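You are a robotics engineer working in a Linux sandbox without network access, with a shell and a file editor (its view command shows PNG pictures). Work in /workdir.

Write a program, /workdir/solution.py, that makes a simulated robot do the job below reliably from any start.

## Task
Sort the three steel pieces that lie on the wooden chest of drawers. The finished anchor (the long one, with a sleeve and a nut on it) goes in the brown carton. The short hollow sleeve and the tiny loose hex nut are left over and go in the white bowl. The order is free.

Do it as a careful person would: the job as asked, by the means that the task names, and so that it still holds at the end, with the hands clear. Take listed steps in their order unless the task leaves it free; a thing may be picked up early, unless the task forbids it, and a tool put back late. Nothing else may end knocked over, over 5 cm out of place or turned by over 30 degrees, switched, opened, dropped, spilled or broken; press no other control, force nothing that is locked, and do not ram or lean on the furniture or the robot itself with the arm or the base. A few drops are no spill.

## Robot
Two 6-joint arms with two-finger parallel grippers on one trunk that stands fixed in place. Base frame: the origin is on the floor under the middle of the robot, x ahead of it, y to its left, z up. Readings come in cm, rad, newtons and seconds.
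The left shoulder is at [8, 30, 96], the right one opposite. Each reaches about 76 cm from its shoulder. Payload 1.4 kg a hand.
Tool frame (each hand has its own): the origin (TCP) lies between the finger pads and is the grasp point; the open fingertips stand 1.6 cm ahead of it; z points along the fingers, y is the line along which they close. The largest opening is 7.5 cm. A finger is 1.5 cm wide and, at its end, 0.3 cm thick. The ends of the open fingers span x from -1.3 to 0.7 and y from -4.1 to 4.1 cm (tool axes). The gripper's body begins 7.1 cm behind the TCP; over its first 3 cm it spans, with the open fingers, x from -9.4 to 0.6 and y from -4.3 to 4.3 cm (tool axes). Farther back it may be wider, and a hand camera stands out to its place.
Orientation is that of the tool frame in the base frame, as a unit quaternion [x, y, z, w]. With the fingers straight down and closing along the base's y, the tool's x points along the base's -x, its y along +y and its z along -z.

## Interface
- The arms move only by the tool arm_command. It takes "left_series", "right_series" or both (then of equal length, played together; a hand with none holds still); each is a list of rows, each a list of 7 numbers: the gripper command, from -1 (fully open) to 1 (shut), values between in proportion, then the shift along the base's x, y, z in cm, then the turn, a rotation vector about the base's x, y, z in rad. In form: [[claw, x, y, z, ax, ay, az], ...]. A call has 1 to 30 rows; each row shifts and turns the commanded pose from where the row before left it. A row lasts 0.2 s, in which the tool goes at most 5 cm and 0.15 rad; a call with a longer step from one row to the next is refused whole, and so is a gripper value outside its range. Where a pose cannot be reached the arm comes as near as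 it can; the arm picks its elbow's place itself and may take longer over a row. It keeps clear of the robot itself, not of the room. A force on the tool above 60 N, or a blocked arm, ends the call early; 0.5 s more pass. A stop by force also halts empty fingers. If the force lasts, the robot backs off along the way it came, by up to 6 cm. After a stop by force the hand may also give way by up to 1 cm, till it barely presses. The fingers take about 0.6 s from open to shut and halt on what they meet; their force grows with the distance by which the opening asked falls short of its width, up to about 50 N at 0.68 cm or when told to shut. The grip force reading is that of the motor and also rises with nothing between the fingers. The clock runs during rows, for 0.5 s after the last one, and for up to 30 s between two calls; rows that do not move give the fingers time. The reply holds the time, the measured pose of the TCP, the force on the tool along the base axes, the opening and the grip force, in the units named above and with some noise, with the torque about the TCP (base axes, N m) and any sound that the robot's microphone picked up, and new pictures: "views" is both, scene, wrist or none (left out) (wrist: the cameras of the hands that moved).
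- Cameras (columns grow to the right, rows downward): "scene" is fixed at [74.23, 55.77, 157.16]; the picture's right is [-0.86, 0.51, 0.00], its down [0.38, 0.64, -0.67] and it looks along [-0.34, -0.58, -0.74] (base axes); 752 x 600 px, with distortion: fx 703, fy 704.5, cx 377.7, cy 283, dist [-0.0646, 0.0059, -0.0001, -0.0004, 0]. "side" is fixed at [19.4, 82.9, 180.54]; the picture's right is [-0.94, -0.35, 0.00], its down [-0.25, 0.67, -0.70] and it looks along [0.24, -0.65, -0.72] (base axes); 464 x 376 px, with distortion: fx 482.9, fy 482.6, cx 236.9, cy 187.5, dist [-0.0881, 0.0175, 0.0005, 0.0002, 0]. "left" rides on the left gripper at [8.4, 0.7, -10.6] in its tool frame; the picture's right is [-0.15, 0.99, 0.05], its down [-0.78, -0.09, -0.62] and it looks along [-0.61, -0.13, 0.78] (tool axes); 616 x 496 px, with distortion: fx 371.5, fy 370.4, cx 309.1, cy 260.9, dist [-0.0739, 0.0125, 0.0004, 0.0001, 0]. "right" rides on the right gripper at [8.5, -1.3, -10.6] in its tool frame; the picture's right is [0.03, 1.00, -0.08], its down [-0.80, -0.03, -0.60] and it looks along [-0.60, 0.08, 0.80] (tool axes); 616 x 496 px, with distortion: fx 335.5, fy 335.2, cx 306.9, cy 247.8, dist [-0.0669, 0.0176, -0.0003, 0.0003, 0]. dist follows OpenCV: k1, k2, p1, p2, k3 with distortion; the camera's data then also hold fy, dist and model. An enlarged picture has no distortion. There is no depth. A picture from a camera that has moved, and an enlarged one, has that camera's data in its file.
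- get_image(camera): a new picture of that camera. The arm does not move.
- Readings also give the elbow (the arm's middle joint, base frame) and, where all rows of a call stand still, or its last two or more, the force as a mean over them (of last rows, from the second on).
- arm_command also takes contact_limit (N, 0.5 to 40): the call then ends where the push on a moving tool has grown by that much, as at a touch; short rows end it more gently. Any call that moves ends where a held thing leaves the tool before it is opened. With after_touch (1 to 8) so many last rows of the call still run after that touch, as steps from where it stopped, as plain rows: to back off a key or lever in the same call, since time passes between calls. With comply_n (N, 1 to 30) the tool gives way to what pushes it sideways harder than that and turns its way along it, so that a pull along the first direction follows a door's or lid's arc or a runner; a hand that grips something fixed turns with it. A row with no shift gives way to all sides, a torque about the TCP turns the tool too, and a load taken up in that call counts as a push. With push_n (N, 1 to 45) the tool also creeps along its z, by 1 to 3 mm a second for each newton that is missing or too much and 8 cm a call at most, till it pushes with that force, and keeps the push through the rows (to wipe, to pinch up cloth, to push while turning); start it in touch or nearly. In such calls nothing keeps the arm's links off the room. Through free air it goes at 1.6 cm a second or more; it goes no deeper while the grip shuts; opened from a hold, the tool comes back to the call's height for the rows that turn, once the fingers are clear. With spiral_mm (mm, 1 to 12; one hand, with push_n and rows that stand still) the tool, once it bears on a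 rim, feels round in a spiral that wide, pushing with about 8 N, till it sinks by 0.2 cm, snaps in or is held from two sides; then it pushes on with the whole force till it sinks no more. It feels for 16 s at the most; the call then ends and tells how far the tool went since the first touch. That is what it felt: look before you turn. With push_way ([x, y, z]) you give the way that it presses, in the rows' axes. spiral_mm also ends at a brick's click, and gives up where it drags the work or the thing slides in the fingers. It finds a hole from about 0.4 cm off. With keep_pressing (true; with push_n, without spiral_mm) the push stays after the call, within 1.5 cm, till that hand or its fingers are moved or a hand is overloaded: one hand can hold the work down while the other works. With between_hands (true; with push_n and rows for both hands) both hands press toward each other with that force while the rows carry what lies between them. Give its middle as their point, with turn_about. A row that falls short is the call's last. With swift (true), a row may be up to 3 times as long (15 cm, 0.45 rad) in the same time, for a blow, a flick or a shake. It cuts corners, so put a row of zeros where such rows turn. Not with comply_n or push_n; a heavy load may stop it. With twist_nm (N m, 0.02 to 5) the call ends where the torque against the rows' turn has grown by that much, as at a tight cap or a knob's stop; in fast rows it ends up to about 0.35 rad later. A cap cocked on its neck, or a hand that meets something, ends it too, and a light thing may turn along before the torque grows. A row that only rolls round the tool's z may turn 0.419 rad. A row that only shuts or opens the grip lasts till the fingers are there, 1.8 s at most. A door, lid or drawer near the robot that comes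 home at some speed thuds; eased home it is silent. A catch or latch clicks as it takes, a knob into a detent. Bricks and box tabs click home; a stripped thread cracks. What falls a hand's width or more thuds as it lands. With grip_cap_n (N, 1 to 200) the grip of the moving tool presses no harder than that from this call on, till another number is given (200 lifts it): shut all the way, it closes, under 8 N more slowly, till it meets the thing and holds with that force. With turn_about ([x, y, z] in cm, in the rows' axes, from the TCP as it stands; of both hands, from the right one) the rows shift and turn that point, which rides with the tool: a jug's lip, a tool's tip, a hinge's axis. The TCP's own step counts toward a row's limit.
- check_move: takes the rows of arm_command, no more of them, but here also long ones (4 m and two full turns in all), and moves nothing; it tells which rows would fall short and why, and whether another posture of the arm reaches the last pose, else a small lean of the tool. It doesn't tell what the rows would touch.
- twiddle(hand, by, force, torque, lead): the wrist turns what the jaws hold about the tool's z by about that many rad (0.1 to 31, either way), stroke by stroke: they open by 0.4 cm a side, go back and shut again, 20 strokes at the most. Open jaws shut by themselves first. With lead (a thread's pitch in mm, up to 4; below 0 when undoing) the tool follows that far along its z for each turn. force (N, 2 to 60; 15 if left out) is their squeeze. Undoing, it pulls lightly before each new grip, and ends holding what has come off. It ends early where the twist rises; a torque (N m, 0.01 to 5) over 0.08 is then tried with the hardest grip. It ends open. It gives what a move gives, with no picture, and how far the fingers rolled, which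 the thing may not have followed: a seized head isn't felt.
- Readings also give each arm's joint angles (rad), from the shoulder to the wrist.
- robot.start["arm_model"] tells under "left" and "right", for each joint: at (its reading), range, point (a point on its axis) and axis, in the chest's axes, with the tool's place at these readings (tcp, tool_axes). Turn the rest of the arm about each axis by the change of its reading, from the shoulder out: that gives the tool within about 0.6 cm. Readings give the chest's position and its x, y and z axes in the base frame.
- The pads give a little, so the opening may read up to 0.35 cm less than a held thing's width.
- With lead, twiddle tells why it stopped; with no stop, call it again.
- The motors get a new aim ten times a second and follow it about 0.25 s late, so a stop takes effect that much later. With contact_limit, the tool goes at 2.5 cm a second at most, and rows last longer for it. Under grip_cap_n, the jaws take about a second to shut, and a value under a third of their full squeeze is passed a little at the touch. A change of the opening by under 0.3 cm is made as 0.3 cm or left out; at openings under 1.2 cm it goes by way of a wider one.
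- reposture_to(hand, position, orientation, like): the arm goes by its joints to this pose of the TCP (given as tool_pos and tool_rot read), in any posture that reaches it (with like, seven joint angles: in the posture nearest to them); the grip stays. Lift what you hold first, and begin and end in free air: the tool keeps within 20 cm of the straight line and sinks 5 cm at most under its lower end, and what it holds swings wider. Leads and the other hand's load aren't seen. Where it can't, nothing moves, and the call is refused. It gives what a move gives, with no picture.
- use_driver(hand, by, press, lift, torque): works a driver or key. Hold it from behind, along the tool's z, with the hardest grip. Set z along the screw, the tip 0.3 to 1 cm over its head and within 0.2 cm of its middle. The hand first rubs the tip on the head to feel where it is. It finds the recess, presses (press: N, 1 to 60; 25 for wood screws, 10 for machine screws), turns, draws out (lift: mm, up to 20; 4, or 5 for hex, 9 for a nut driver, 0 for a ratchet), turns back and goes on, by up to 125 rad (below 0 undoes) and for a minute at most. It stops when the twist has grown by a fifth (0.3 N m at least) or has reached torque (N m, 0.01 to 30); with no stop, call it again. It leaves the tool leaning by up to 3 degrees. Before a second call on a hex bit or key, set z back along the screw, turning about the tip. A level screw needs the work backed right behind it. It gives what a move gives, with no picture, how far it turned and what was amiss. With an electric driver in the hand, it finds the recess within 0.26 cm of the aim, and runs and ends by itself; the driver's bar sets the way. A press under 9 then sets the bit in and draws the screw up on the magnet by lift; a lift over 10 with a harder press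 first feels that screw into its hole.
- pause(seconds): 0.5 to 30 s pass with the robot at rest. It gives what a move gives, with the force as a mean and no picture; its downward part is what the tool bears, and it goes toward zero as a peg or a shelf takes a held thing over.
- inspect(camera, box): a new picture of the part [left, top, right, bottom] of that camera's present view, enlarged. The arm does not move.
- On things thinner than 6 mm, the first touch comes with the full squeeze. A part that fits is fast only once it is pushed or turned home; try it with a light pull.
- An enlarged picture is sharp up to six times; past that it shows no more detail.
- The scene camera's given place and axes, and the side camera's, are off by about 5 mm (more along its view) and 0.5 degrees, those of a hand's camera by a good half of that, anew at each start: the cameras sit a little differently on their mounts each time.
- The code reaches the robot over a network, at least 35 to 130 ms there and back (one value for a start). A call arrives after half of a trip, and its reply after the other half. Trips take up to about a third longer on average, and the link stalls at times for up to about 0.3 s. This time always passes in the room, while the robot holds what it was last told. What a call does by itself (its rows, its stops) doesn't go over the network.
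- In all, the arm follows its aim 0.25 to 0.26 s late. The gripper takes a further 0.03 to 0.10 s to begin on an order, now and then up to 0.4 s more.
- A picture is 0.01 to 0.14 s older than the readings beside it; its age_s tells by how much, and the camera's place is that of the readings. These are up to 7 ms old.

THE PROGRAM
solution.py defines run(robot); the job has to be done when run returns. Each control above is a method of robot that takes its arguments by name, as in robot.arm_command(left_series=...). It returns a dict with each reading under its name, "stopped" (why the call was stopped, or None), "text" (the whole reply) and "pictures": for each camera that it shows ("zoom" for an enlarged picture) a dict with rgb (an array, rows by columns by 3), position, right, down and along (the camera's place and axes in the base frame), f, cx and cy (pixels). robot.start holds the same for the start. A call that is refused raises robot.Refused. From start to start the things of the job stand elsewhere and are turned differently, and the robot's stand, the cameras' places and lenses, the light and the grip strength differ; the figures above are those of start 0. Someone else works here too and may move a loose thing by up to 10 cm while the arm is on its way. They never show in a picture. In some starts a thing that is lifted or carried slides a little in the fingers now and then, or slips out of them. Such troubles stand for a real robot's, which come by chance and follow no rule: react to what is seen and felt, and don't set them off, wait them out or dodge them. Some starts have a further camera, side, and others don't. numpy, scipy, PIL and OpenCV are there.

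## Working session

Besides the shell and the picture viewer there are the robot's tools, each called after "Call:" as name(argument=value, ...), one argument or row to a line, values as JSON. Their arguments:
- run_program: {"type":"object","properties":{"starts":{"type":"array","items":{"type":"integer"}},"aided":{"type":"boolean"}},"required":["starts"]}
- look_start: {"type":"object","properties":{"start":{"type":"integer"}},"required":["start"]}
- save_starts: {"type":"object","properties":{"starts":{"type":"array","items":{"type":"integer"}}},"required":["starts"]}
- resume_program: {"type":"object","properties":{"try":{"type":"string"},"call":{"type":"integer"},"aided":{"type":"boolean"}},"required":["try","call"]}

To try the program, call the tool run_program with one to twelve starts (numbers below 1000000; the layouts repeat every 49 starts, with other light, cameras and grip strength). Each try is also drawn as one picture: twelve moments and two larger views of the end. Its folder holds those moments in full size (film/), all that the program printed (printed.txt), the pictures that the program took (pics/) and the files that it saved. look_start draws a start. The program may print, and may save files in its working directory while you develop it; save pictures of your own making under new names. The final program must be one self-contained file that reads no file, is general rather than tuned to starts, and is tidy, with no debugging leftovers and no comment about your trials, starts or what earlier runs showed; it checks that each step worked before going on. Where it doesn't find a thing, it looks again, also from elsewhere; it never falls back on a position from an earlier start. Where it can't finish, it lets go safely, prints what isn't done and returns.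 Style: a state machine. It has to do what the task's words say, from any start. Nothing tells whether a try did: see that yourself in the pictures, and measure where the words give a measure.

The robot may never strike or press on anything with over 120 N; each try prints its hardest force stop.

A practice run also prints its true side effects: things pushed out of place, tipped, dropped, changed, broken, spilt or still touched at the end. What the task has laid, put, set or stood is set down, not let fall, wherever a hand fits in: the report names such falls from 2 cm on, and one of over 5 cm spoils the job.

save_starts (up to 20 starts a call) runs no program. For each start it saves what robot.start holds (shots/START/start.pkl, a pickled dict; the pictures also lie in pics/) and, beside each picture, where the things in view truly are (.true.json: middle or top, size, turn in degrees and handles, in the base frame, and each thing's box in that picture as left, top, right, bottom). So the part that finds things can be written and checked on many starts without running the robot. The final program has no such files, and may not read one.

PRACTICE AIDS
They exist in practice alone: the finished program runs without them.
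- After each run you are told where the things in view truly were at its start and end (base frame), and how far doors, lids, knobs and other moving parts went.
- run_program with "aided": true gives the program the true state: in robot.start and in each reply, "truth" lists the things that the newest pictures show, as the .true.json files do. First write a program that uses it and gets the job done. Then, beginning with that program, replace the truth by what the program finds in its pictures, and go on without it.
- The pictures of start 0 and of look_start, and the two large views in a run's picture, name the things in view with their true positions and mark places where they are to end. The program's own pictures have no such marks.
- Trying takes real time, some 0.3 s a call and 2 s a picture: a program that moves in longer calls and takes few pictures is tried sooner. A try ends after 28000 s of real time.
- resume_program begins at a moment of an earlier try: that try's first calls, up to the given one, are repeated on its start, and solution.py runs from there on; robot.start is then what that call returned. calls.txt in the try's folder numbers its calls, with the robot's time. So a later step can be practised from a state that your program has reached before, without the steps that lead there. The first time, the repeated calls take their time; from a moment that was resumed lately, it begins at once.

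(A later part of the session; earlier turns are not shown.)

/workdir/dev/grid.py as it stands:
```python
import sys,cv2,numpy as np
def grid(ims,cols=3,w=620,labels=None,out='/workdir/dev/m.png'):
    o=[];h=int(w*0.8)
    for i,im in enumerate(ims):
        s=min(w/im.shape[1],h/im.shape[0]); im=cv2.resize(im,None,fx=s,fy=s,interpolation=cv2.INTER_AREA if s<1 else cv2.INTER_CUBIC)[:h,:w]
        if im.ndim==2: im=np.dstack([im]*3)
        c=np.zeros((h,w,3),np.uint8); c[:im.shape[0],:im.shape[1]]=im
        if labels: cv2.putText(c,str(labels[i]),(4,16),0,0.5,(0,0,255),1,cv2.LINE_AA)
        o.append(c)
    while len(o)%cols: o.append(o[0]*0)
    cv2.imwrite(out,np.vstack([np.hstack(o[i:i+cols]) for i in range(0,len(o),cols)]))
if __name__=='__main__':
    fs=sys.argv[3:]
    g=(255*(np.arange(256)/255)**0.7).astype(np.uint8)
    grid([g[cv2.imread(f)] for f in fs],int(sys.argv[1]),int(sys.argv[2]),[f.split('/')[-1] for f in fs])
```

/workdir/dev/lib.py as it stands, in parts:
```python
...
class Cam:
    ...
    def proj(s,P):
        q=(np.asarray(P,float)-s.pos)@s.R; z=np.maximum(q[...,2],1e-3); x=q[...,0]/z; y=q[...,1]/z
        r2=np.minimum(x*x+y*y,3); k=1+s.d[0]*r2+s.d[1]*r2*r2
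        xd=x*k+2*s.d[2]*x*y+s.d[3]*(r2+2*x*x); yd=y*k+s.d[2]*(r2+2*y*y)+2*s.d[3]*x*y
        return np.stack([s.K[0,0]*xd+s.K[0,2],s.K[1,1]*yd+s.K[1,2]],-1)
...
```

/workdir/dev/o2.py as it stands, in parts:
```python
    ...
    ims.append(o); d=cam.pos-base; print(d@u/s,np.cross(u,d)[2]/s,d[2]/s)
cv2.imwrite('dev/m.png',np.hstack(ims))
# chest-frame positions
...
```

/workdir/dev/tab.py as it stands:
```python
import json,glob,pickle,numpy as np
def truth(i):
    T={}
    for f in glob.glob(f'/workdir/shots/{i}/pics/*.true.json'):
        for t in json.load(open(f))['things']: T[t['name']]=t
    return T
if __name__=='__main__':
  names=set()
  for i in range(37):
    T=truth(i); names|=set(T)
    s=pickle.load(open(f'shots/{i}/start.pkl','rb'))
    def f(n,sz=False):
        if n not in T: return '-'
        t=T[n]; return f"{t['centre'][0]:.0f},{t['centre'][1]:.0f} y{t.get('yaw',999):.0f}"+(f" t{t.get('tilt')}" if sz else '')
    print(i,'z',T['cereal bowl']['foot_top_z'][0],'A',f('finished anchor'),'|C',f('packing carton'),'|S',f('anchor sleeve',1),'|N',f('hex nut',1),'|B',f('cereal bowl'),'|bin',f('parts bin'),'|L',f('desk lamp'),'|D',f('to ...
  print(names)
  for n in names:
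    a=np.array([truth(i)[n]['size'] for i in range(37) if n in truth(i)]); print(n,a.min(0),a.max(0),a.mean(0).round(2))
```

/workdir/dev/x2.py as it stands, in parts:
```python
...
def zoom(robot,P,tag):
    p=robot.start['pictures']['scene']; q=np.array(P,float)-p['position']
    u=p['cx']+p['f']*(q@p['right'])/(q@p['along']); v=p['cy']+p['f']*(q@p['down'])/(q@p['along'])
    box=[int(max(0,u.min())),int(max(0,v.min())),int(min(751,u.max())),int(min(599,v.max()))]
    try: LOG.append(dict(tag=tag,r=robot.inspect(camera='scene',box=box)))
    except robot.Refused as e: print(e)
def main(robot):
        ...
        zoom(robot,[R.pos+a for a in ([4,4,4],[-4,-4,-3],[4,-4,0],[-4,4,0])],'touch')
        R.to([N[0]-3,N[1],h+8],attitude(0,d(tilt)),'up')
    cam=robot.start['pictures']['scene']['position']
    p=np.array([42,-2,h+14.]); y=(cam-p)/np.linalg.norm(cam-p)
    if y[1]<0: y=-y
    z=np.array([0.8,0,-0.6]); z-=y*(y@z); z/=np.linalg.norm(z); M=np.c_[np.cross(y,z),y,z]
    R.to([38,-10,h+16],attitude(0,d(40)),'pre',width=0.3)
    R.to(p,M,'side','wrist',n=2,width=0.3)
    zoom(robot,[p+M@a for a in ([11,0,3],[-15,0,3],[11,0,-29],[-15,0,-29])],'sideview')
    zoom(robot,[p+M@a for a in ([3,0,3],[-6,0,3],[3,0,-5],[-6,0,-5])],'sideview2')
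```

Call:
run_program(
  starts=[2,13],
  aided=true,
)

```text
start 2: the program ran to its end; ended at 104 s after 92 calls; force stops 0; side effects: none; picture: runs/004_start2/film.png
truly, at the start (base frame, cm): finished anchor middle [50.7, 20.4, 84.9], turned -86.0 degrees; packing carton middle [68.9, 21.3, 86.7], turned 50.0 degrees; anchor sleeve middle [55.1, -16.2, 84.8], turned -86.0 degrees; cereal bowl middle [66.2, 1.2, 87.6], turned -110.0 degrees; hex nut middle [48.5, -10.3, 84.5], turned -89.0 degrees; parts bin middle [59.4, 38.5, 89.9], turned -79.0 degrees; top chest drawer middle [61.3, 5.5, 71.7], slid to 0.0 (shut 0.0, open 36.1); desk lamp middle [73.8, -25.7, 106.3], turned -106.0 degrees; desk lamp switch middle [79.2, -32.0, 86.4], slid to -0.0 (shut 0.0, open 0.2); mug middle [80.3, 37.2, 89.1], turned -104.0 degrees
truly, at the end (base frame, cm): finished anchor middle [50.7, 20.4, 84.9], turned -86.0 degrees; packing carton middle [68.9, 21.3, 86.7], turned 50.0 degrees; anchor sleeve middle [55.1, -16.2, 84.8], turned -86.0 degrees; cereal bowl middle [66.2, 1.2, 87.6], turned -110.0 degrees; hex nut middle [48.5, -10.3, 84.5], turned -89.0 degrees; top chest drawer middle [61.3, 5.5, 71.7], slid to 0.0 (shut 0.0, open 36.1); parts bin middle [59.4, 38.5, 89.9], turned -79.0 degrees; desk lamp middle [73.8, -25.7, 106.3], turned -106.0 degrees
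truly, parts that move: top chest drawer slides from 0 (shut) to 361 (open) mm: 0 at the start, 0 to 0 on the way, 0 at the end; desk lamp switch slides from 0 (shut) to 2 (open) mm: -0 at the start, -0 to -0 on the way, -0 at the end; second chest drawer slides from 0 (shut) to 361 (open) mm: 0 at the start, 0 to 0 on the way, 0 at the end
.25  88.94] F [-0.2, 0.8, 1.4] w 4.0 0.0
nut45 right None [] lag [ -4.  13. -10. -16.  -6.  -3.] cmd [ 48.5 -10.3  86.9] pos [ 48.   -10.47  87.03] F [-3.8, -1.4, 0.8] w 4.0 0.0
nut45+ right None [] lag [ -5.  14. -12. -10.  -6.  -2.] cmd [ 49.01 -10.1   86.84] pos [ 48.55 -10.19  87.  ] F [-1.5, -0.1, 0.4] w 4.0 0.0
nut45+ right None [] lag [ -7.  15. -13.  -1.  -5.  -2.] cmd [ 48.97 -10.22  86.76] pos [ 48.57 -10.18  87.01] F [-3.0, -1.7, 0.7] w 4.0 0.0
down45 right None [] lag [-5. 16. -8. -3. -5. -0.] cmd [ 48.97 -10.22  86.46] pos [ 48.72 -10.19  86.88] F [-1.4, 0.3, 0.4] w 4.0 0.2
down45 right None [] lag [-3. 15. -3. -5. -5. -0.] cmd [ 48.97 -10.22  86.16] pos [ 48.85 -10.17  86.68] F [-1.2, -0.3, 0.8] w 4.0 0.1
down45 right None [] lag [-5. 12.  1. -6. -5. -0.] cmd [ 48.97 -10.22  85.86] pos [ 48.95 -10.09  86.42] F [0.1, -0.8, 1.7] w 4.0 0.1
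down45 right None [] lag [-3. 12.  4. -6. -5. -0.] cmd [ 48.97 -10.22  85.56] pos [ 49.03 -10.05  86.13] F [-1.8, -1.2, 0.7] w 4.0 0.1
down45 right None [] lag [ -3.  11.   5. -10.  -5.  -0.] cmd [ 48.97 -10.22  85.26] pos [ 49.02 -10.07  85.87] F [-1.0, -0.8, 2.0] w 4.0 0.0
down45 right None [] lag [ -3.  12.   6. -12.  -5.  -0.] cmd [ 48.97 -10.22  84.96] pos [ 49.02 -10.06  85.62] F [-0.5, 0.7, 2.0] w 4.0 0.2
down45 right None [] lag [-3. 12.  5. -9. -5. -0.] cmd [ 48.97 -10.22  84.66] pos [ 49.05 -10.07  85.3 ] F [-0.1, 1.9, 3.5] w 4.0 0.2
down45 right None [] lag [ -3.  19.   9. -20.  -5.  -0.] cmd [ 48.97 -10.22  84.36] pos [ 49.04 -10.05  85.28] F [-1.7, -0.1, 4.6] w 4.02 0.0
down45 right None [] lag [ -3.  25.  13. -28.  -5.  -0.] cmd [ 48.97 -10.22  84.06] pos [ 49.05 -10.06  85.27] F [-2.0, -0.6, 5.6] w 4.02 0.2
down45 right None [] lag [ -5.  32.  13. -34. -10.  -0.] cmd [ 48.97 -10.22  83.76] pos [ 49.05 -10.06  85.25] F [-4.1, 0.2, 7.5] w 4.02 0.7
up right None [] lag [  2.  -5. -16.  12.   1.   3.] cmd [ 45.5 -10.3  92.2] pos [ 45.3  -10.5   91.52] F [2.0, -0.6, -1.9] w 4.0 0.0
pre right None [] lag [  2. -12. -10.   6.   5.   1.] cmd [ 38.  -10.  100.2] pos [ 37.95 -10.01  99.47] F [2.8, 0.4, -0.8] w 0.41 0.0
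side right None [] lag [  3.   8.  11. -15.   9.   4.] cmd [42.  -2.  98.2] pos [42.04 -1.99 98.61] F [0.4, -0.9, 1.7] w 0.41 0.0
side+ right None [] lag [  4.   7.   6. -10.  13.   2.] cmd [41.98 -2.06 97.71] pos [41.98 -2.   98.11] F [0.6, 0.0, 1.6] w 0.41 0.1
side+ right None [] lag [ 2.  6.  1. -4.  3.  2.] cmd [41.99 -2.04 97.85] pos [41.96 -2.03 98.08] F [-0.4, -1.3, -0.1] w 0.41 0.0

start 13: the program ran to its end; ended at 104 s after 92 calls; force stops 0; side effects: none; picture: runs/004_start13/film.png
truly, at the start (base frame, cm): finished anchor middle [45.0, 17.9, 89.8], turned -91.0 degrees; packing carton middle [57.3, 17.6, 91.8], turned -122.0 degrees; anchor sleeve middle [46.8, -21.7, 89.7], turned -91.0 degrees; cereal bowl middle [59.3, -5.4, 92.6], turned -176.0 degrees; hex nut middle [43.6, -14.4, 89.4], turned 115.0 degrees; parts bin middle [57.8, 37.6, 96.0], turned -91.0 degrees; top chest drawer middle [55.2, 1.1, 75.6], slid to 0.0 (shut 0.0, open 38.9); desk lamp middle [66.0, -33.4, 112.8], turned -111.0 degrees; desk lamp switch middle [71.3, -40.6, 91.4], slid to -0.0 (shut 0.0, open 0.2)
truly, at the end (base frame, cm): finished anchor middle [45.1, 18.4, 89.8], turned -99.0 degrees; packing carton middle [57.3, 17.6, 91.8], turned -122.0 degrees; anchor sleeve middle [46.8, -21.7, 89.7], turned -91.0 degrees; cereal bowl middle [59.3, -5.4, 92.6], turned -176.0 degrees; hex nut middle [43.6, -14.4, 89.4], turned 115.0 degrees; top chest drawer middle [55.2, 1.1, 75.6], slid to 0.0 (shut 0.0, open 38.9); parts bin middle [57.8, 37.6, 96.0], turned -91.0 degrees; desk lamp middle [66.0, -33.4, 112.8], turned -111.0 degrees
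truly, parts that move: top chest drawer slides from 0 (shut) to 389 (open) mm: 0 at the start, 0 to 0 on the way, 0 at the end; desk lamp switch slides from 0 (shut) to 2 (open) mm: -0 at the start, -0 to -0 on the way, -0 at the end; second chest drawer slides from 0 (shut) to 389 (open) mm: 0 at the start, 0 to 0 on the way, 0 at the end
t None [] lag [ -6.   5.  13. -18.  -5.  -8.] cmd [ 43.6 -14.4  91.8] pos [ 43.58 -14.16  92.23] F [-0.6, 0.5, 2.5] w 4.02 0.1
nut45+ right None [] lag [ -8.   7.  10. -16.  -7. -11.] cmd [ 43.61 -14.64  91.33] pos [ 43.54 -14.43  91.77] F [0.3, 1.1, 2.0] w 4.02 0.1
nut45+ right None [] lag [ -7.  10.   6. -11.  -9. -11.] cmd [ 43.69 -14.64  91.35] pos [ 43.63 -14.44  91.78] F [-0.2, 0.9, 1.5] w 4.02 0.2
down45 right None [] lag [ -5.   8.  12. -16.  -7.  -9.] cmd [ 43.69 -14.64  91.05] pos [ 43.68 -14.43  91.55] F [-0.4, 0.4, 2.6] w 4.02 0.0
down45 right None [] lag [ -5.   9.  10. -16.  -7.  -9.] cmd [ 43.69 -14.64  90.75] pos [ 43.67 -14.47  91.29] F [-0.1, 0.8, 1.0] w 4.02 0.1
down45 right None [] lag [ -5.   9.  10. -15.  -7.  -9.] cmd [ 43.69 -14.64  90.45] pos [ 43.68 -14.48  90.96] F [0.4, 1.2, 1.2] w 4.02 0.0
down45 right None [] lag [ -3.  11.  14. -18.  -7.  -7.] cmd [ 43.69 -14.64  90.15] pos [ 43.74 -14.46  90.81] F [0.2, 2.2, 4.4] w 4.02 0.1
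down45 right None [] lag [ -5.  16.  19. -30.  -7.  -7.] cmd [ 43.69 -14.64  89.85] pos [ 43.74 -14.46  90.79] F [-0.8, 1.2, 6.1] w 4.02 0.1
down45 right None [] lag [ -5.  22.  24. -38.  -9.  -7.] cmd [ 43.69 -14.64  89.55] pos [ 43.74 -14.46  90.77] F [-3.0, 0.8, 8.3] w 4.02 0.5
down45 right None [] lag [ -7.  30.  25. -44. -10.  -7.] cmd [ 43.69 -14.64  89.25] pos [ 43.75 -14.44  90.76] F [-2.4, 0.8, 10.6] w 4.02 0.8
down45 right None [] lag [ -9.  36.  27. -47. -16.  -7.] cmd [ 43.69 -14.64  88.95] pos [ 43.74 -14.42  90.73] F [-5.9, 0.3, 11.1] w 4.02 0.2
down45 right None [] lag [-10.  44.  28. -53. -19.  -6.] cmd [ 43.69 -14.64  88.65] pos [ 43.74 -14.42  90.71] F [-6.7, 0.7, 13.1] w 4.02 0.5
down45 right None [] lag [-14.  50.  31. -58. -28.  -6.] cmd [ 43.69 -14.64  88.35] pos [ 43.69 -14.43  90.69] F [-7.5, 0.8, 13.8] w 4.02 0.5
up right None [] lag [ -3. -11.  -2.  -7.   3.   4.] cmd [ 40.6 -14.4  97.1] pos [ 40.45 -14.36  96.6 ] F [0.8, -0.1, -2.5] w 4.02 0.1
pre right None [] lag [-1. 10. -6. -0.  7.  6.] cmd [ 38.  -10.  105.1] pos [ 37.75  -9.99 105.22] F [-3.5, -5.1, -4.4] w 0.39 0.1
side right None [] lag [  2.  -8.   9. -13.   5.   6.] cmd [ 42.   -2.  103.1] pos [ 42.07  -1.98 102.84] F [2.9, 1.2, 0.5] w 0.39 0.0
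side+ right None [] lag [  2. -11.   9. -11.   3.   4.] cmd [ 41.93  -2.04 103.32] pos [ 42.03  -1.99 102.95] F [2.7, 1.7, 0.2] w 0.39 0.0
side+ right None [] lag [  3. -10.   6.  -7.   3.   3.] cmd [ 41.89  -2.02 103.44] pos [ 42.01  -2.02 103.13] F [2.3, 1.8, -0.4] w 0.39 0.1
```

```bash
cd /workdir; head -1 runs/004_start2/printed.txt; for s in 2 13; do grep -E 'LIMIT|reach' runs/004_start$s/printed.txt; for t in 15 30; do grep "^down$t" runs/004_start$s/printed.txt | sed 's/.*pos \[//; s/\] F.*//' | awk '{printf "%s ",$3}'; echo; done; done
cat > dev/o3.py <<'E'
from lib import *
ims=[]
for run,tag,x0,x1,z0,z1,res,st in (('004_start2','sideview',-17,13,-31,4,0.04,2),('004_start13','sideview2',-7,4,-6,3.5,0.0109,1)):
    L=pickle.load(open(f'/workdir/runs/{run}/log.pkl','rb'))
    r=[e for e in L if e['tag']=='side+'][-1]['r']; c=Cam([e for e in L if e['tag']==tag][0]['r']['pictures']['zoom'])
    M=Rot.from_quat(r['right_tool_rot']).as_matrix(); p=np.array(r['right_tool_pos'])
    Z,X=np.meshgrid(np.arange(z0,z1,res),np.arange(x0,x1,res),indexing='ij')
    uv=c.proj(p+np.dstack([X,0*X,Z])@M.T).astype(np.float32)
    o=cv2.remap(c.rgb[:,:,::-1],uv[...,0],uv[...,1],cv2.INTER_CUBIC); o=(255*(o/255)**0.6).astype(np.uint8)
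    for z in range(z0+(z0%st),int(z1)+1,st):
        for x in range(x0+(x0%st),x1,st): cv2.circle(o,(int((x-x0)/res),int((z-z0)/res)),2 if x or z else 4,(0,255,0),-1); cv2.putText(o,str(x),(int((x-x0)/res),12),0,.45,(0,0,255))
        cv2.putText(o,str(z),(0,int((z-z0)/res)),0,.45,(0,0,255))
    ims.append(o[:870])
cv2.imwrite('dev/m.png',np.hstack(ims))
E
python3 dev/o3.py
```

```text
[26.40401674 25.21894724  7.40062476] [ 4.40453838 -0.00196301 16.63697557] [-3.01950125 -1.53569722 -0.20546933 -1.29567847 -1.53590569 -2.05951121] [2.58300875 2.05968278 2.81395067 1.77610153 1.53587431 2.05946879] [-1.  1.  1.  1. -1. -1.] [ 4.40056421 -0.00566009 16.62722112] [1. 1. 1. 1. 1. 1.]
86.7 86.51 86.16 85.79 85.75 85.74 85.74 85.73 85.71 85.7 
86.97 86.78 86.56 86.15 85.83 85.58 85.56 85.55 85.54 85.52 
91.62 91.32 91.13 90.85 90.84 90.82 90.81 90.8 90.82 90.8 
91.65 91.38 91.1 90.89 90.87 90.86 90.84 90.84 90.82 90.8 
```

View /workdir/dev/m.png

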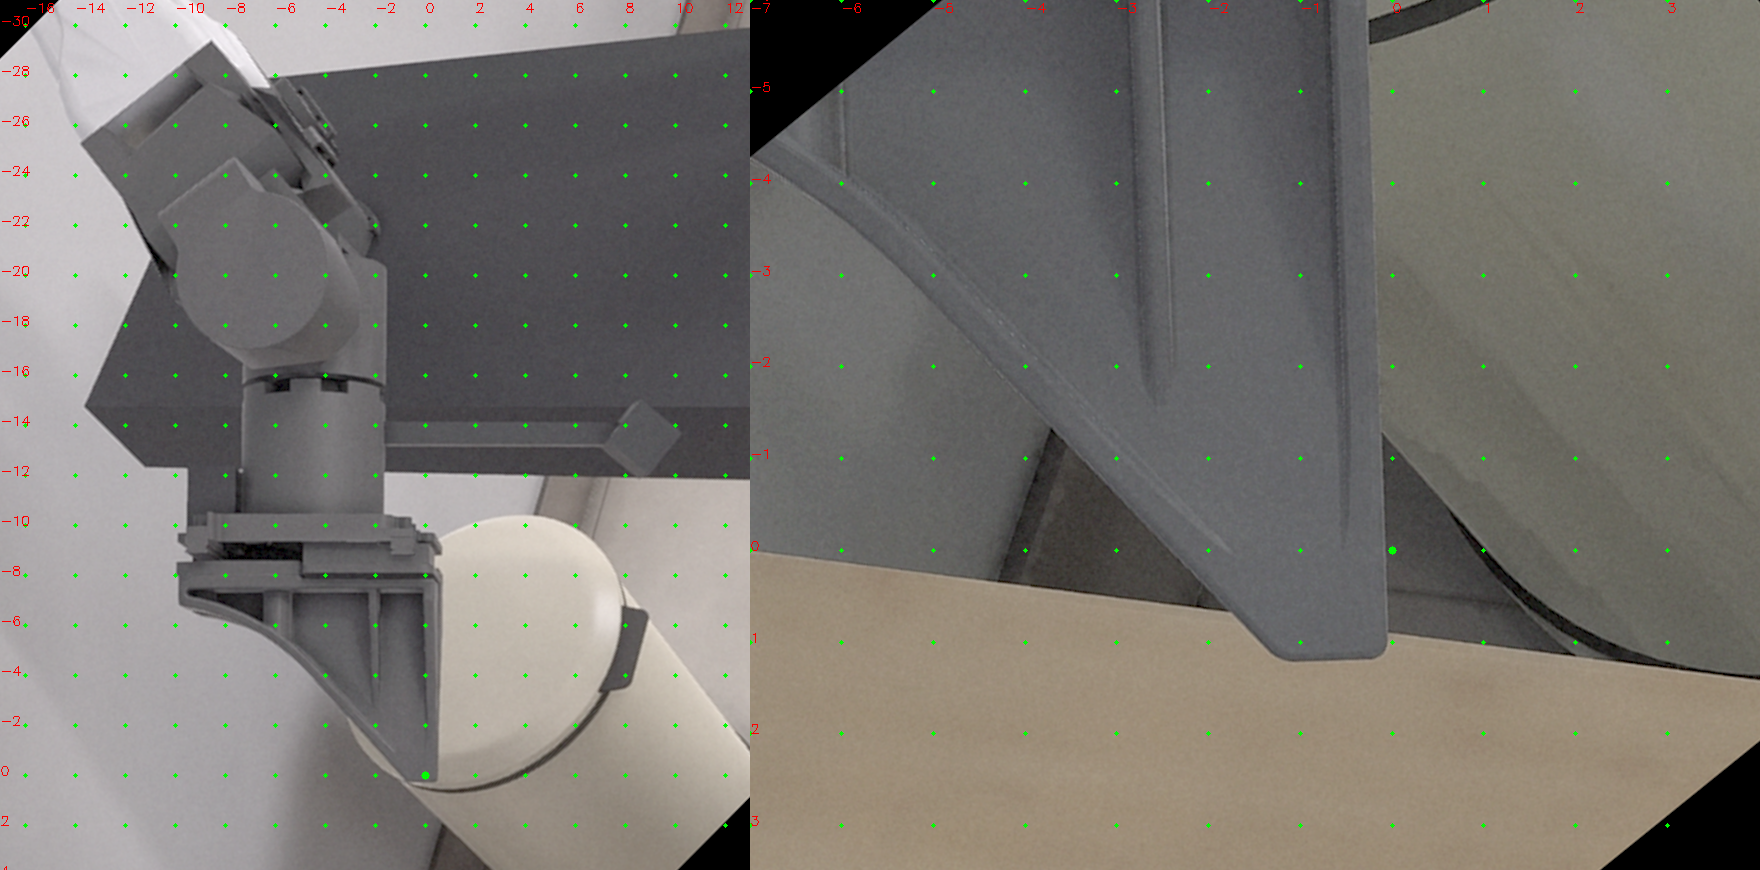

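```bash
cd /workdir; cat > dev/reg.py <<'E'
import copy
from functools import cached_property
import cv2, numpy as np
from scipy.optimize import least_squares
from scipy.spatial.transform import Rotation

def blur(image, sigma):
    return cv2.GaussianBlur(np.asarray(image, np.float32), (0, 0), sigma)

def disc(radius):
    return cv2.getStructuringElement(cv2.MORPH_ELLIPSE, (2 * radius + 1,) * 2)

def lift(xy, z):
    xy = np.asarray(xy, float)
    return np.concatenate([xy, np.broadcast_to(z, xy.shape[:-1])[..., None]], -1)

class View:
    def __init__(self, picture):
        self.rgb = picture["rgb"]
        self.pos = np.array(picture["position"], float)
        self.rot = Rotation.from_matrix(np.array([picture[k] for k in ("right", "down", "along")]).T).as_matrix()
        self.focal = np.array([picture["f"], picture.get("fy", picture["f"])])
        self.centre = np.array([picture["cx"], picture["cy"]])
        self.dist = np.array(picture.get("dist", np.zeros(5)), float)
        self.log = np.log(blur(self.rgb, 0.7) + 4)
        smooth = blur(self.log, 1.0)
        warm, red = smooth[..., 0] - smooth[..., 2], smooth[..., 0] - smooth[..., 1]
        woody = (warm > 0.3) & (warm < 0.95) & (red > 0.04)
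        self.tone = np.median(warm[woody]) if woody.any() else 0.55
        self.wood = cv2.erode((woody & (abs(warm - self.tone) < 0.25)).astype(np.uint8), disc(2))
    def moved(self, pos, rot):
        other = copy.copy(self)
        other.pos, other.rot = pos, rot
        return other
    def project(self, points):
        q = (np.asarray(points) - self.pos) @ self.rot
        flat = q[..., :2] / np.maximum(q[..., 2:], 1e-2)
        r2 = np.minimum((flat ** 2).sum(-1, keepdims=True), 2.5)
        return self.centre + self.focal * flat * (1 + r2 * (self.dist[0] + r2 * self.dist[1]))
    def rays(self, pixels):
        flat = seen = (np.asarray(pixels) - self.centre) / self.focal
        for _ in range(5):
            r2 = (flat ** 2).sum(-1, keepdims=True)
            flat = seen / (1 + r2 * (self.dist[0] + r2 * self.dist[1]))
        return lift(flat, 1.0) @ self.rot.T
    def meet(self, pixels, z):
        ray = self.rays(pixels)
        return self.pos + ray * (z - self.pos[2]) / np.minimum(ray[..., 2:], -1e-3)

def sample(image, pixels):
    return cv2.remap(np.asarray(image, np.float32), np.clip(pixels, -9, 9999).astype(np.float32), None, cv2.INTER_LINEAR)

class Chart:
    ORIGIN, SIZE = np.array([28.0, -62.0]), np.array([68.0, 116.0])
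    def __init__(self, views, height, cell):
        self.height, self.cell = height, cell
        shape = (self.SIZE / cell).astype(int)
        self.points = lift(self.ORIGIN + cell * np.moveaxis(np.indices(shape), 0, -1), height).astype(np.float32)
        self.grain = np.zeros(shape, np.float32); self.known = np.zeros(shape, bool)
        for view in views: self.add(view)
    def add(self, view):
        grain, known = self.flatten(view)
        new = known & ~self.known
        self.grain[new] = grain[new]; self.known |= new
    def flatten(self, view):
        pixels = view.project(self.points)
        away = ((self.points - view.pos) ** 2).sum(-1)
        known = (sample(view.wood, pixels) > 0.99) & (away < 0.5 * view.focal[0] * (view.pos[2] - self.height))
        light = sample(view.log.mean(-1), pixels) * known
        fine, coarse = (blur(light, s / self.cell) / (blur(known, s / self.cell) + 1e-6) for s in (0.12, 0.55))
        return np.clip(fine - coarse, -0.04, 0.04) * known, known
    def matches(self, view, reach):
        grain, known = self.flatten(view)
        half = np.round(np.array([1.8, 3.0]) / self.cell).astype(int)
        pad = int(reach / self.cell)
        cover = cv2.blur(known.astype(np.float32), tuple(2 * half[::-1] + 1))
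        chart = cv2.copyMakeBorder(self.grain, pad, pad, pad, pad, cv2.BORDER_CONSTANT)
        step = np.round(half * 0.8).astype(int)
        found = []
        for i, j in np.argwhere(cover[half[0]:-half[0], half[1]:-half[1]][::step[0], ::step[1]] > 0.65) * step:
            patch = grain[i:i + 2 * half[0] + 1, j:j + 2 * half[1] + 1]
            window = chart[i:i + patch.shape[0] + 2 * pad, j:j + patch.shape[1] + 2 * pad]
            score = cv2.matchTemplate(window, patch, cv2.TM_CCORR_NORMED)
            a, b = np.unravel_index(score.argmax(), score.shape)
            if score[a, b] < 0.45 or not (0 < a < 2 * pad and 0 < b < 2 * pad): continue
            s = score[a - 1:a + 2, b - 1:b + 2].astype(float)
            cross = (s[0, 2] + s[2, 0] - s[0, 0] - s[2, 2]) / 4
            bend = np.array([[2 * s[1, 1] - s[0, 1] - s[2, 1], cross], [cross, 2 * s[1, 1] - s[1, 0] - s[1, 2]]])
            if np.linalg.det(bend) <= 1e-9: continue
            fraction = np.linalg.solve(bend, [(s[2, 1] - s[0, 1]) / 2, (s[1, 2] - s[1, 0]) / 2]).clip(-2, 2)
            here = self.points[i + half[0], j + half[1], :2]
            there = here + self.cell * (np.array([a, b]) - pad + fraction)
            found.append((here, there, np.linalg.cholesky(bend / (1.05 - s[1, 1])).T / self.cell, s[1,1]))
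        return [np.array(column) for column in zip(*found)]
    def align(self, view, guess, reach, slack):
        found = self.matches(view, reach)
        if not found or len(found[0]) < 6: return view, 0
        here, there, weight, sc = found
        stretch = np.array([1, 0.5])
        _, good = cv2.findHomography(here * stretch, there * stretch, cv2.RANSAC, 0.2+0.03*reach)
        good = good.ravel() > 0
        if good.sum() < 6: return view, 0
        own = (lift(here[good], self.height) - view.pos) @ view.rot
        def pose(x):
            return guess.pos + x[3:], Rotation.from_rotvec(x[:3]).as_matrix() @ guess.rot
        def misfit(x):
            pos, rot = pose(x)
            ray = own @ rot.T
            miss = pos[:2] + ray[:, :2] * (self.height - pos[2]) / np.minimum(ray[:, 2:], -1e-3) - there[good]
            return np.r_[4 * (weight[good] @ miss[..., None]).ravel(), x[:3] / 0.06, x[3:] / slack]
        x0 = np.r_[Rotation.from_matrix(view.rot @ guess.rot.T).as_rotvec(), view.pos - guess.pos]
        fit = least_squares(misfit, x0, loss="soft_l1", x_scale=[0.03] * 3 + [1] * 3)
        agree = np.linalg.norm(fit.fun[:-6].reshape(-1, 2), axis=1) < 2.5
        self.dbg=(len(here),good.sum(),agree.sum(),np.median(sc[good]).round(2),np.median(abs(fit.fun[:-6])).round(2), np.sqrt(np.diag(np.linalg.inv(fit.jac.T@fit.jac))).round(3))
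        return view.moved(*pose(fit.x)), int(agree.sum())
E
cat > dev/t_reg.py <<'E'
from reg import *
import pickle,sys,time
np.set_printoptions(suppress=True,linewidth=200,precision=2)
for run in sys.argv[1:]:
    L=pickle.load(open(f'/workdir/runs/{run}/log.pkl','rb'))
    T={t['name']:t for t in L[0]['r']['truth']}; h=T['cereal bowl']['foot_top_z'][0]
    t=time.time(); ch=Chart([View(e['r']['pictures']['zoom']) for e in L if e['tag']=='tile'],h,0.125); print(time.time()-t)
    for e in L:
        if 'hand' not in e or e['hand'] not in e['r']['pictures']: continue
        hand=e['hand']; r=e['r']; t=time.time(); v0=View(r['pictures'][hand])
        v,n=ch.align(v0,v0,4,1.5); d0=n
        for k in (1.2,0.6):
            if n: v,n=ch.align(v,v0,k,1.5)
        M=Rotation.from_quat(r[hand+'_tool_rot']).as_matrix(); p=np.array(r[hand+'_tool_pos'])
        D=v.rot@v0.rot.T; tcp=v.pos+D@(p-v0.pos); tip=tcp+D@M@[0.55,0,1.55]
        print(e['tag'][:8].ljust(8),hand[0],d0,n,'rot',np.degrees(Rotation.from_matrix(D).as_rotvec()),'dp',tcp-p,'tip',round(tip[2]-h,2),*(ch.dbg[:5] if n else ''),round(time.time()-t,1))
E
python3 dev/t_reg.py 004_start2 004_start13
```

```text
0.36562156677246094
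park     r 179 280 rot [ 0.56 -2.27 -2.87] dp [-0.19 -0.45 -0.48] tip 21.36 283 283 280 0.77 0.4 0.6
survey   l 111 377 rot [-2.42 -3.38 -0.83] dp [-1.43 -0.79  1.24] tip 25.28 397 394 377 0.73 0.48 0.6
survey   l 117 353 rot [-2.91 -3.36 -0.37] dp [-1.19 -1.03  0.87] tip 21.16 368 366 353 0.71 0.51 0.6
anchor+  l 62 157 rot [-2.27 -4.16 -1.09] dp [-1.11 -0.23  0.92] tip 8.6 161 158 157 0.81 0.32 0.4
anchor+  l 47 129 rot [-2.15 -4.22 -1.02] dp [-1.06 -0.09  0.93] tip 4.84 130 129 129 0.8 0.33 0.3
anchor+  l 32 111 rot [-2.19 -4.21 -0.99] dp [-1.06  0.02  0.95] tip 2.95 111 111 111 0.77 0.35 0.3
survey   l 128 396 rot [-2.75 -3.34 -0.75] dp [-1.36 -0.86  0.95] tip 22.58 411 410 396 0.74 0.51 0.7
survey   r 269 419 rot [ 2.25 -1.71 -2.85] dp [-0.46 -0.09  0.11] tip 24.07 441 440 419 0.78 0.56 0.7
survey   r 236 308 rot [ 1.55 -1.32 -3.1 ] dp [-0.55  0.05 -0.02] tip 20.54 328 325 308 0.78 0.51 0.6
nut15+   r 178 238 rot [ 1.43 -1.94 -2.76] dp [-0.46  0.29 -0.04] tip 6.27 250 248 238 0.79 0.52 0.5
nut15+   r 118 165 rot [ 1.2  -1.99 -2.88] dp [-0.44  0.28 -0.09] tip 2.74 168 167 165 0.78 0.45 0.4
nut15+   r 82 120 rot [ 1.22 -2.03 -2.9 ] dp [-0.4   0.33 -0.06] tip 1.03 120 120 120 0.81 0.39 0.3
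down15   r 75 110 rot [ 1.19 -2.07 -2.98] dp [-0.38  0.33 -0.08] tip 0.59 110 110 110 0.81 0.33 0.3
down15   r 58 97 rot [ 1.19 -2.06 -2.96] dp [-0.43  0.33 -0.06] tip -0.12 97 97 97 0.79 0.29 0.3
down15   r 57 92 rot [ 1.19 -2.12 -2.95] dp [-0.4   0.32 -0.06] tip -0.17 92 92 92 0.81 0.28 0.3
down15   r 59 95 rot [ 1.22 -2.1  -2.87] dp [-0.42  0.3  -0.03] tip -0.15 95 95 95 0.81 0.32 0.3
down15   r 63 94 rot [ 1.2  -2.11 -2.99] dp [-0.42  0.35  0.  ] tip -0.14 94 94 94 0.82 0.32 0.3
nut30+   r 92 211 rot [ 2.31 -1.87 -2.87] dp [-0.4   0.07  0.2 ] tip 6.29 217 216 211 0.82 0.41 0.4
nut30+   r 55 139 rot [ 2.28 -1.92 -2.7 ] dp [-0.49  0.33  0.21] tip 3.29 139 139 139 0.83 0.38 0.3
nut30+   r 19 97 rot [ 2.27 -1.99 -2.69] dp [-0.48  0.35  0.22] tip 1.44 97 97 97 0.8 0.26 0.3
down30   r 17 81 rot [ 2.29 -2.01 -2.72] dp [-0.44  0.35  0.24] tip 1.22 81 81 81 0.83 0.28 0.3
down30   r 4 50 rot [ 2.37 -2.03 -2.58] dp [-0.39  0.39  0.23] tip 0.58 50 50 50 0.8 0.29 0.3
down30   r 2 0 rot [4.66 3.16 2.36] dp [2.39 0.08 0.02] tip -0.22 0.2
down30   r 5 42 rot [ 2.37 -1.95 -2.47] dp [-0.37  0.38  0.24] tip -0.01 42 42 42 0.77 0.27 0.2
down30   r 4 44 rot [ 2.36 -1.94 -2.49] dp [-0.43  0.33  0.29] tip 0.01 44 44 44 0.77 0.27 0.3
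nut45+   r 18 142 rot [ 3.25 -1.8  -2.45] dp [-0.54  0.1   0.44] tip 6.6 142 142 142 0.82 0.38 0.3
nut45+   r 3 10 rot [ 3.43 15.63  3.34] dp [ 1.71 -1.07  1.72] tip 4.84 13 10 10 0.52 0.38 0.3
nut45+   r 0 0 rot [0. 0. 0.] dp [-0.  0.  0.] tip 1.33 0.1
down45   r 0 0 rot [0. 0. 0.] dp [-0.  0.  0.] tip 1.0 0.1
down45   r 0 0 rot [0. 0. 0.] dp [-0.  0.  0.] tip 0.46 0.1
down45   r 0 0 rot [0. 0. 0.] dp [0. 0. 0.] tip -0.06 0.1
down45   r 0 0 rot [0. 0. 0.] dp [0. 0. 0.] tip -0.39 0.1
down45   r 0 0 rot [0. 0. 0.] dp [0. 0. 0.] tip -0.42 0.1
side+    r 58 167 rot [ 4.32 -1.48 -1.39] dp [-0.93 -0.23  0.85] tip 13.84 167 167 167 0.76 0.36 0.3
0.3204529285430908
park     r 268 305 rot [ 2.13 -0.51  0.23] dp [ 0.11 -1.17 -0.25] tip 16.71 313 309 305 0.71 0.42 0.5
survey   l 105 272 rot [ 2.36  3.4  -0.49] dp [-0.25 -0.17 -0.99] tip 18.27 280 277 272 0.85 0.35 0.5
survey   l 149 199 rot [ 2.43  3.09 -0.44] dp [-0.04 -0.07 -0.78] tip 14.62 203 199 199 0.83 0.3 0.4
anchor+  l 85 151 rot [ 2.06  3.66 -0.68] dp [-0.28 -0.37 -0.96] tip 6.85 152 152 151 0.84 0.29 0.4
anchor+  l 46 107 rot [ 1.94  3.71 -0.74] dp [-0.28 -0.45 -0.89] tip 2.66 107 107 107 0.81 0.31 0.3
anchor+  l 43 81 rot [ 1.8   3.69 -0.73] dp [-0.23 -0.41 -0.9 ] tip 0.72 81 81 81 0.8 0.38 0.3
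survey   l 110 214 rot [ 2.3   3.36 -0.43] dp [-0.19 -0.14 -0.95] tip 15.84 222 220 214 0.84 0.39 0.5
survey   r 316 329 rot [1.72 0.59 0.71] dp [-0.11 -1.08 -0.16] tip 19.18 348 344 329 0.78 0.43 0.5
survey   r 305 314 rot [1.51 0.56 0.23] dp [-0.17 -1.   -0.22] tip 15.41 330 329 314 0.75 0.34 0.6
nut15+   r 252 242 rot [1.85 0.66 0.32] dp [-0.14 -1.02 -0.26] tip 5.53 248 246 242 0.71 0.35 0.4
nut15+   r 199 188 rot [1.8  0.64 0.35] dp [-0.09 -1.05 -0.26] tip 2.61 191 191 188 0.71 0.36 0.4
nut15+   r 133 139 rot [1.78 0.55 0.27] dp [-0.07 -1.04 -0.26] tip 0.67 140 140 139 0.69 0.38 0.3
down15   r 130 133 rot [1.79 0.58 0.35] dp [-0.08 -1.05 -0.23] tip 0.35 134 134 133 0.69 0.33 0.3
down15   r 118 120 rot [1.8  0.53 0.37] dp [-0.06 -1.04 -0.23] tip -0.12 120 120 120 0.69 0.39 0.3
down15   r 124 118 rot [1.79 0.51 0.35] dp [-0.07 -1.06 -0.22] tip -0.13 120 120 118 0.7 0.37 0.3
down15   r 116 120 rot [1.79 0.49 0.35] dp [-0.06 -1.03 -0.17] tip -0.11 120 120 120 0.68 0.34 0.3
down15   r 111 123 rot [1.79 0.48 0.39] dp [-0.08 -1.03 -0.16] tip -0.1 123 123 123 0.67 0.37 0.3
nut30+   r 259 249 rot [1.61 0.81 0.67] dp [-0.09 -1.11 -0.24] tip 5.84 255 253 249 0.74 0.35 0.4
nut30+   r 199 200 rot [1.66 0.71 0.77] dp [-0.1  -1.01 -0.23] tip 2.82 202 201 200 0.69 0.33 0.4
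nut30+   r 105 148 rot [1.67 0.61 0.84] dp [-0.04 -1.02 -0.26] tip 0.66 148 148 148 0.65 0.34 0.3
down30   r 109 146 rot [1.67 0.6  0.84] dp [-0.03 -1.   -0.24] tip 0.42 147 146 146 0.65 0.34 0.3
down30   r 90 115 rot [1.63 0.61 0.76] dp [-0.05 -0.99 -0.24] tip -0.06 117 116 115 0.65 0.37 0.3
down30   r 87 112 rot [1.65 0.63 0.84] dp [-0.05 -1.01 -0.21] tip -0.07 112 112 112 0.64 0.37 0.3
down30   r 89 113 rot [1.65 0.57 0.84] dp [-0.04 -1.   -0.16] tip -0.04 114 114 113 0.65 0.37 0.3
down30   r 92 118 rot [1.6  0.51 0.75] dp [-0.06 -0.98 -0.12] tip -0.03 118 118 118 0.64 0.42 0.3
nut45+   r 180 197 rot [1.37 0.76 1.07] dp [-0.05 -1.11 -0.19] tip 5.88 203 199 197 0.71 0.34 0.4
nut45+   r 132 145 rot [1.37 0.64 1.25] dp [-0.02 -0.99 -0.19] tip 3.05 150 148 145 0.69 0.38 0.3
nut45+   r 57 76 rot [1.44 0.63 1.55] dp [-0.02 -1.02 -0.2 ] tip 0.99 77 76 76 0.61 0.28 0.3
down45   r 41 62 rot [1.38 0.63 1.34] dp [ 0.03 -1.02 -0.19] tip 0.5 62 62 62 0.6 0.34 0.3
down45   r 25 40 rot [1.44 0.54 1.59] dp [-0.   -1.   -0.15] tip 0.07 43 42 40 0.57 0.4 0.2
down45   r 23 37 rot [1.44 0.53 1.72] dp [ 0.02 -1.01 -0.16] tip 0.03 39 39 37 0.58 0.39 0.3
down45   r 25 38 rot [1.34 0.54 1.4 ] dp [-0.06 -1.06 -0.11] tip 0.04 41 41 38 0.56 0.35 0.3
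down45   r 25 37 rot [1.29 0.54 1.69] dp [-0.07 -1.1  -0.08] tip 0.04 38 38 37 0.57 0.43 0.3
side+    r 165 181 rot [0.51 0.9  1.72] dp [-0.06 -1.19 -0.27] tip 12.86 185 183 181 0.72 0.35 0.4
```

```bash
cd /workdir; cat > dev/o4.py <<'E'
from lib import *
ims=[];lab=[]
for run,sel in (('004_start2',[('tile',0),('tile',3),('anchor+',2),('down15',3),('down30',3),('survey',0)]),('004_start13',[('anchor+',2),('nut15+',1),('survey',3)])):
    L=pickle.load(open(f'/workdir/runs/{run}/log.pkl','rb'))
    for tag,k in sel:
        e=[e for e in L if e['tag']==tag and e['r']['pictures']][k]
        ims.append(list(e['r']['pictures'].values())[0]['rgb'][:,:,::-1]); lab.append(tag)
grid(ims,3,616,lab)
E
python3 dev/o4.py
```

```text
(no output)
```

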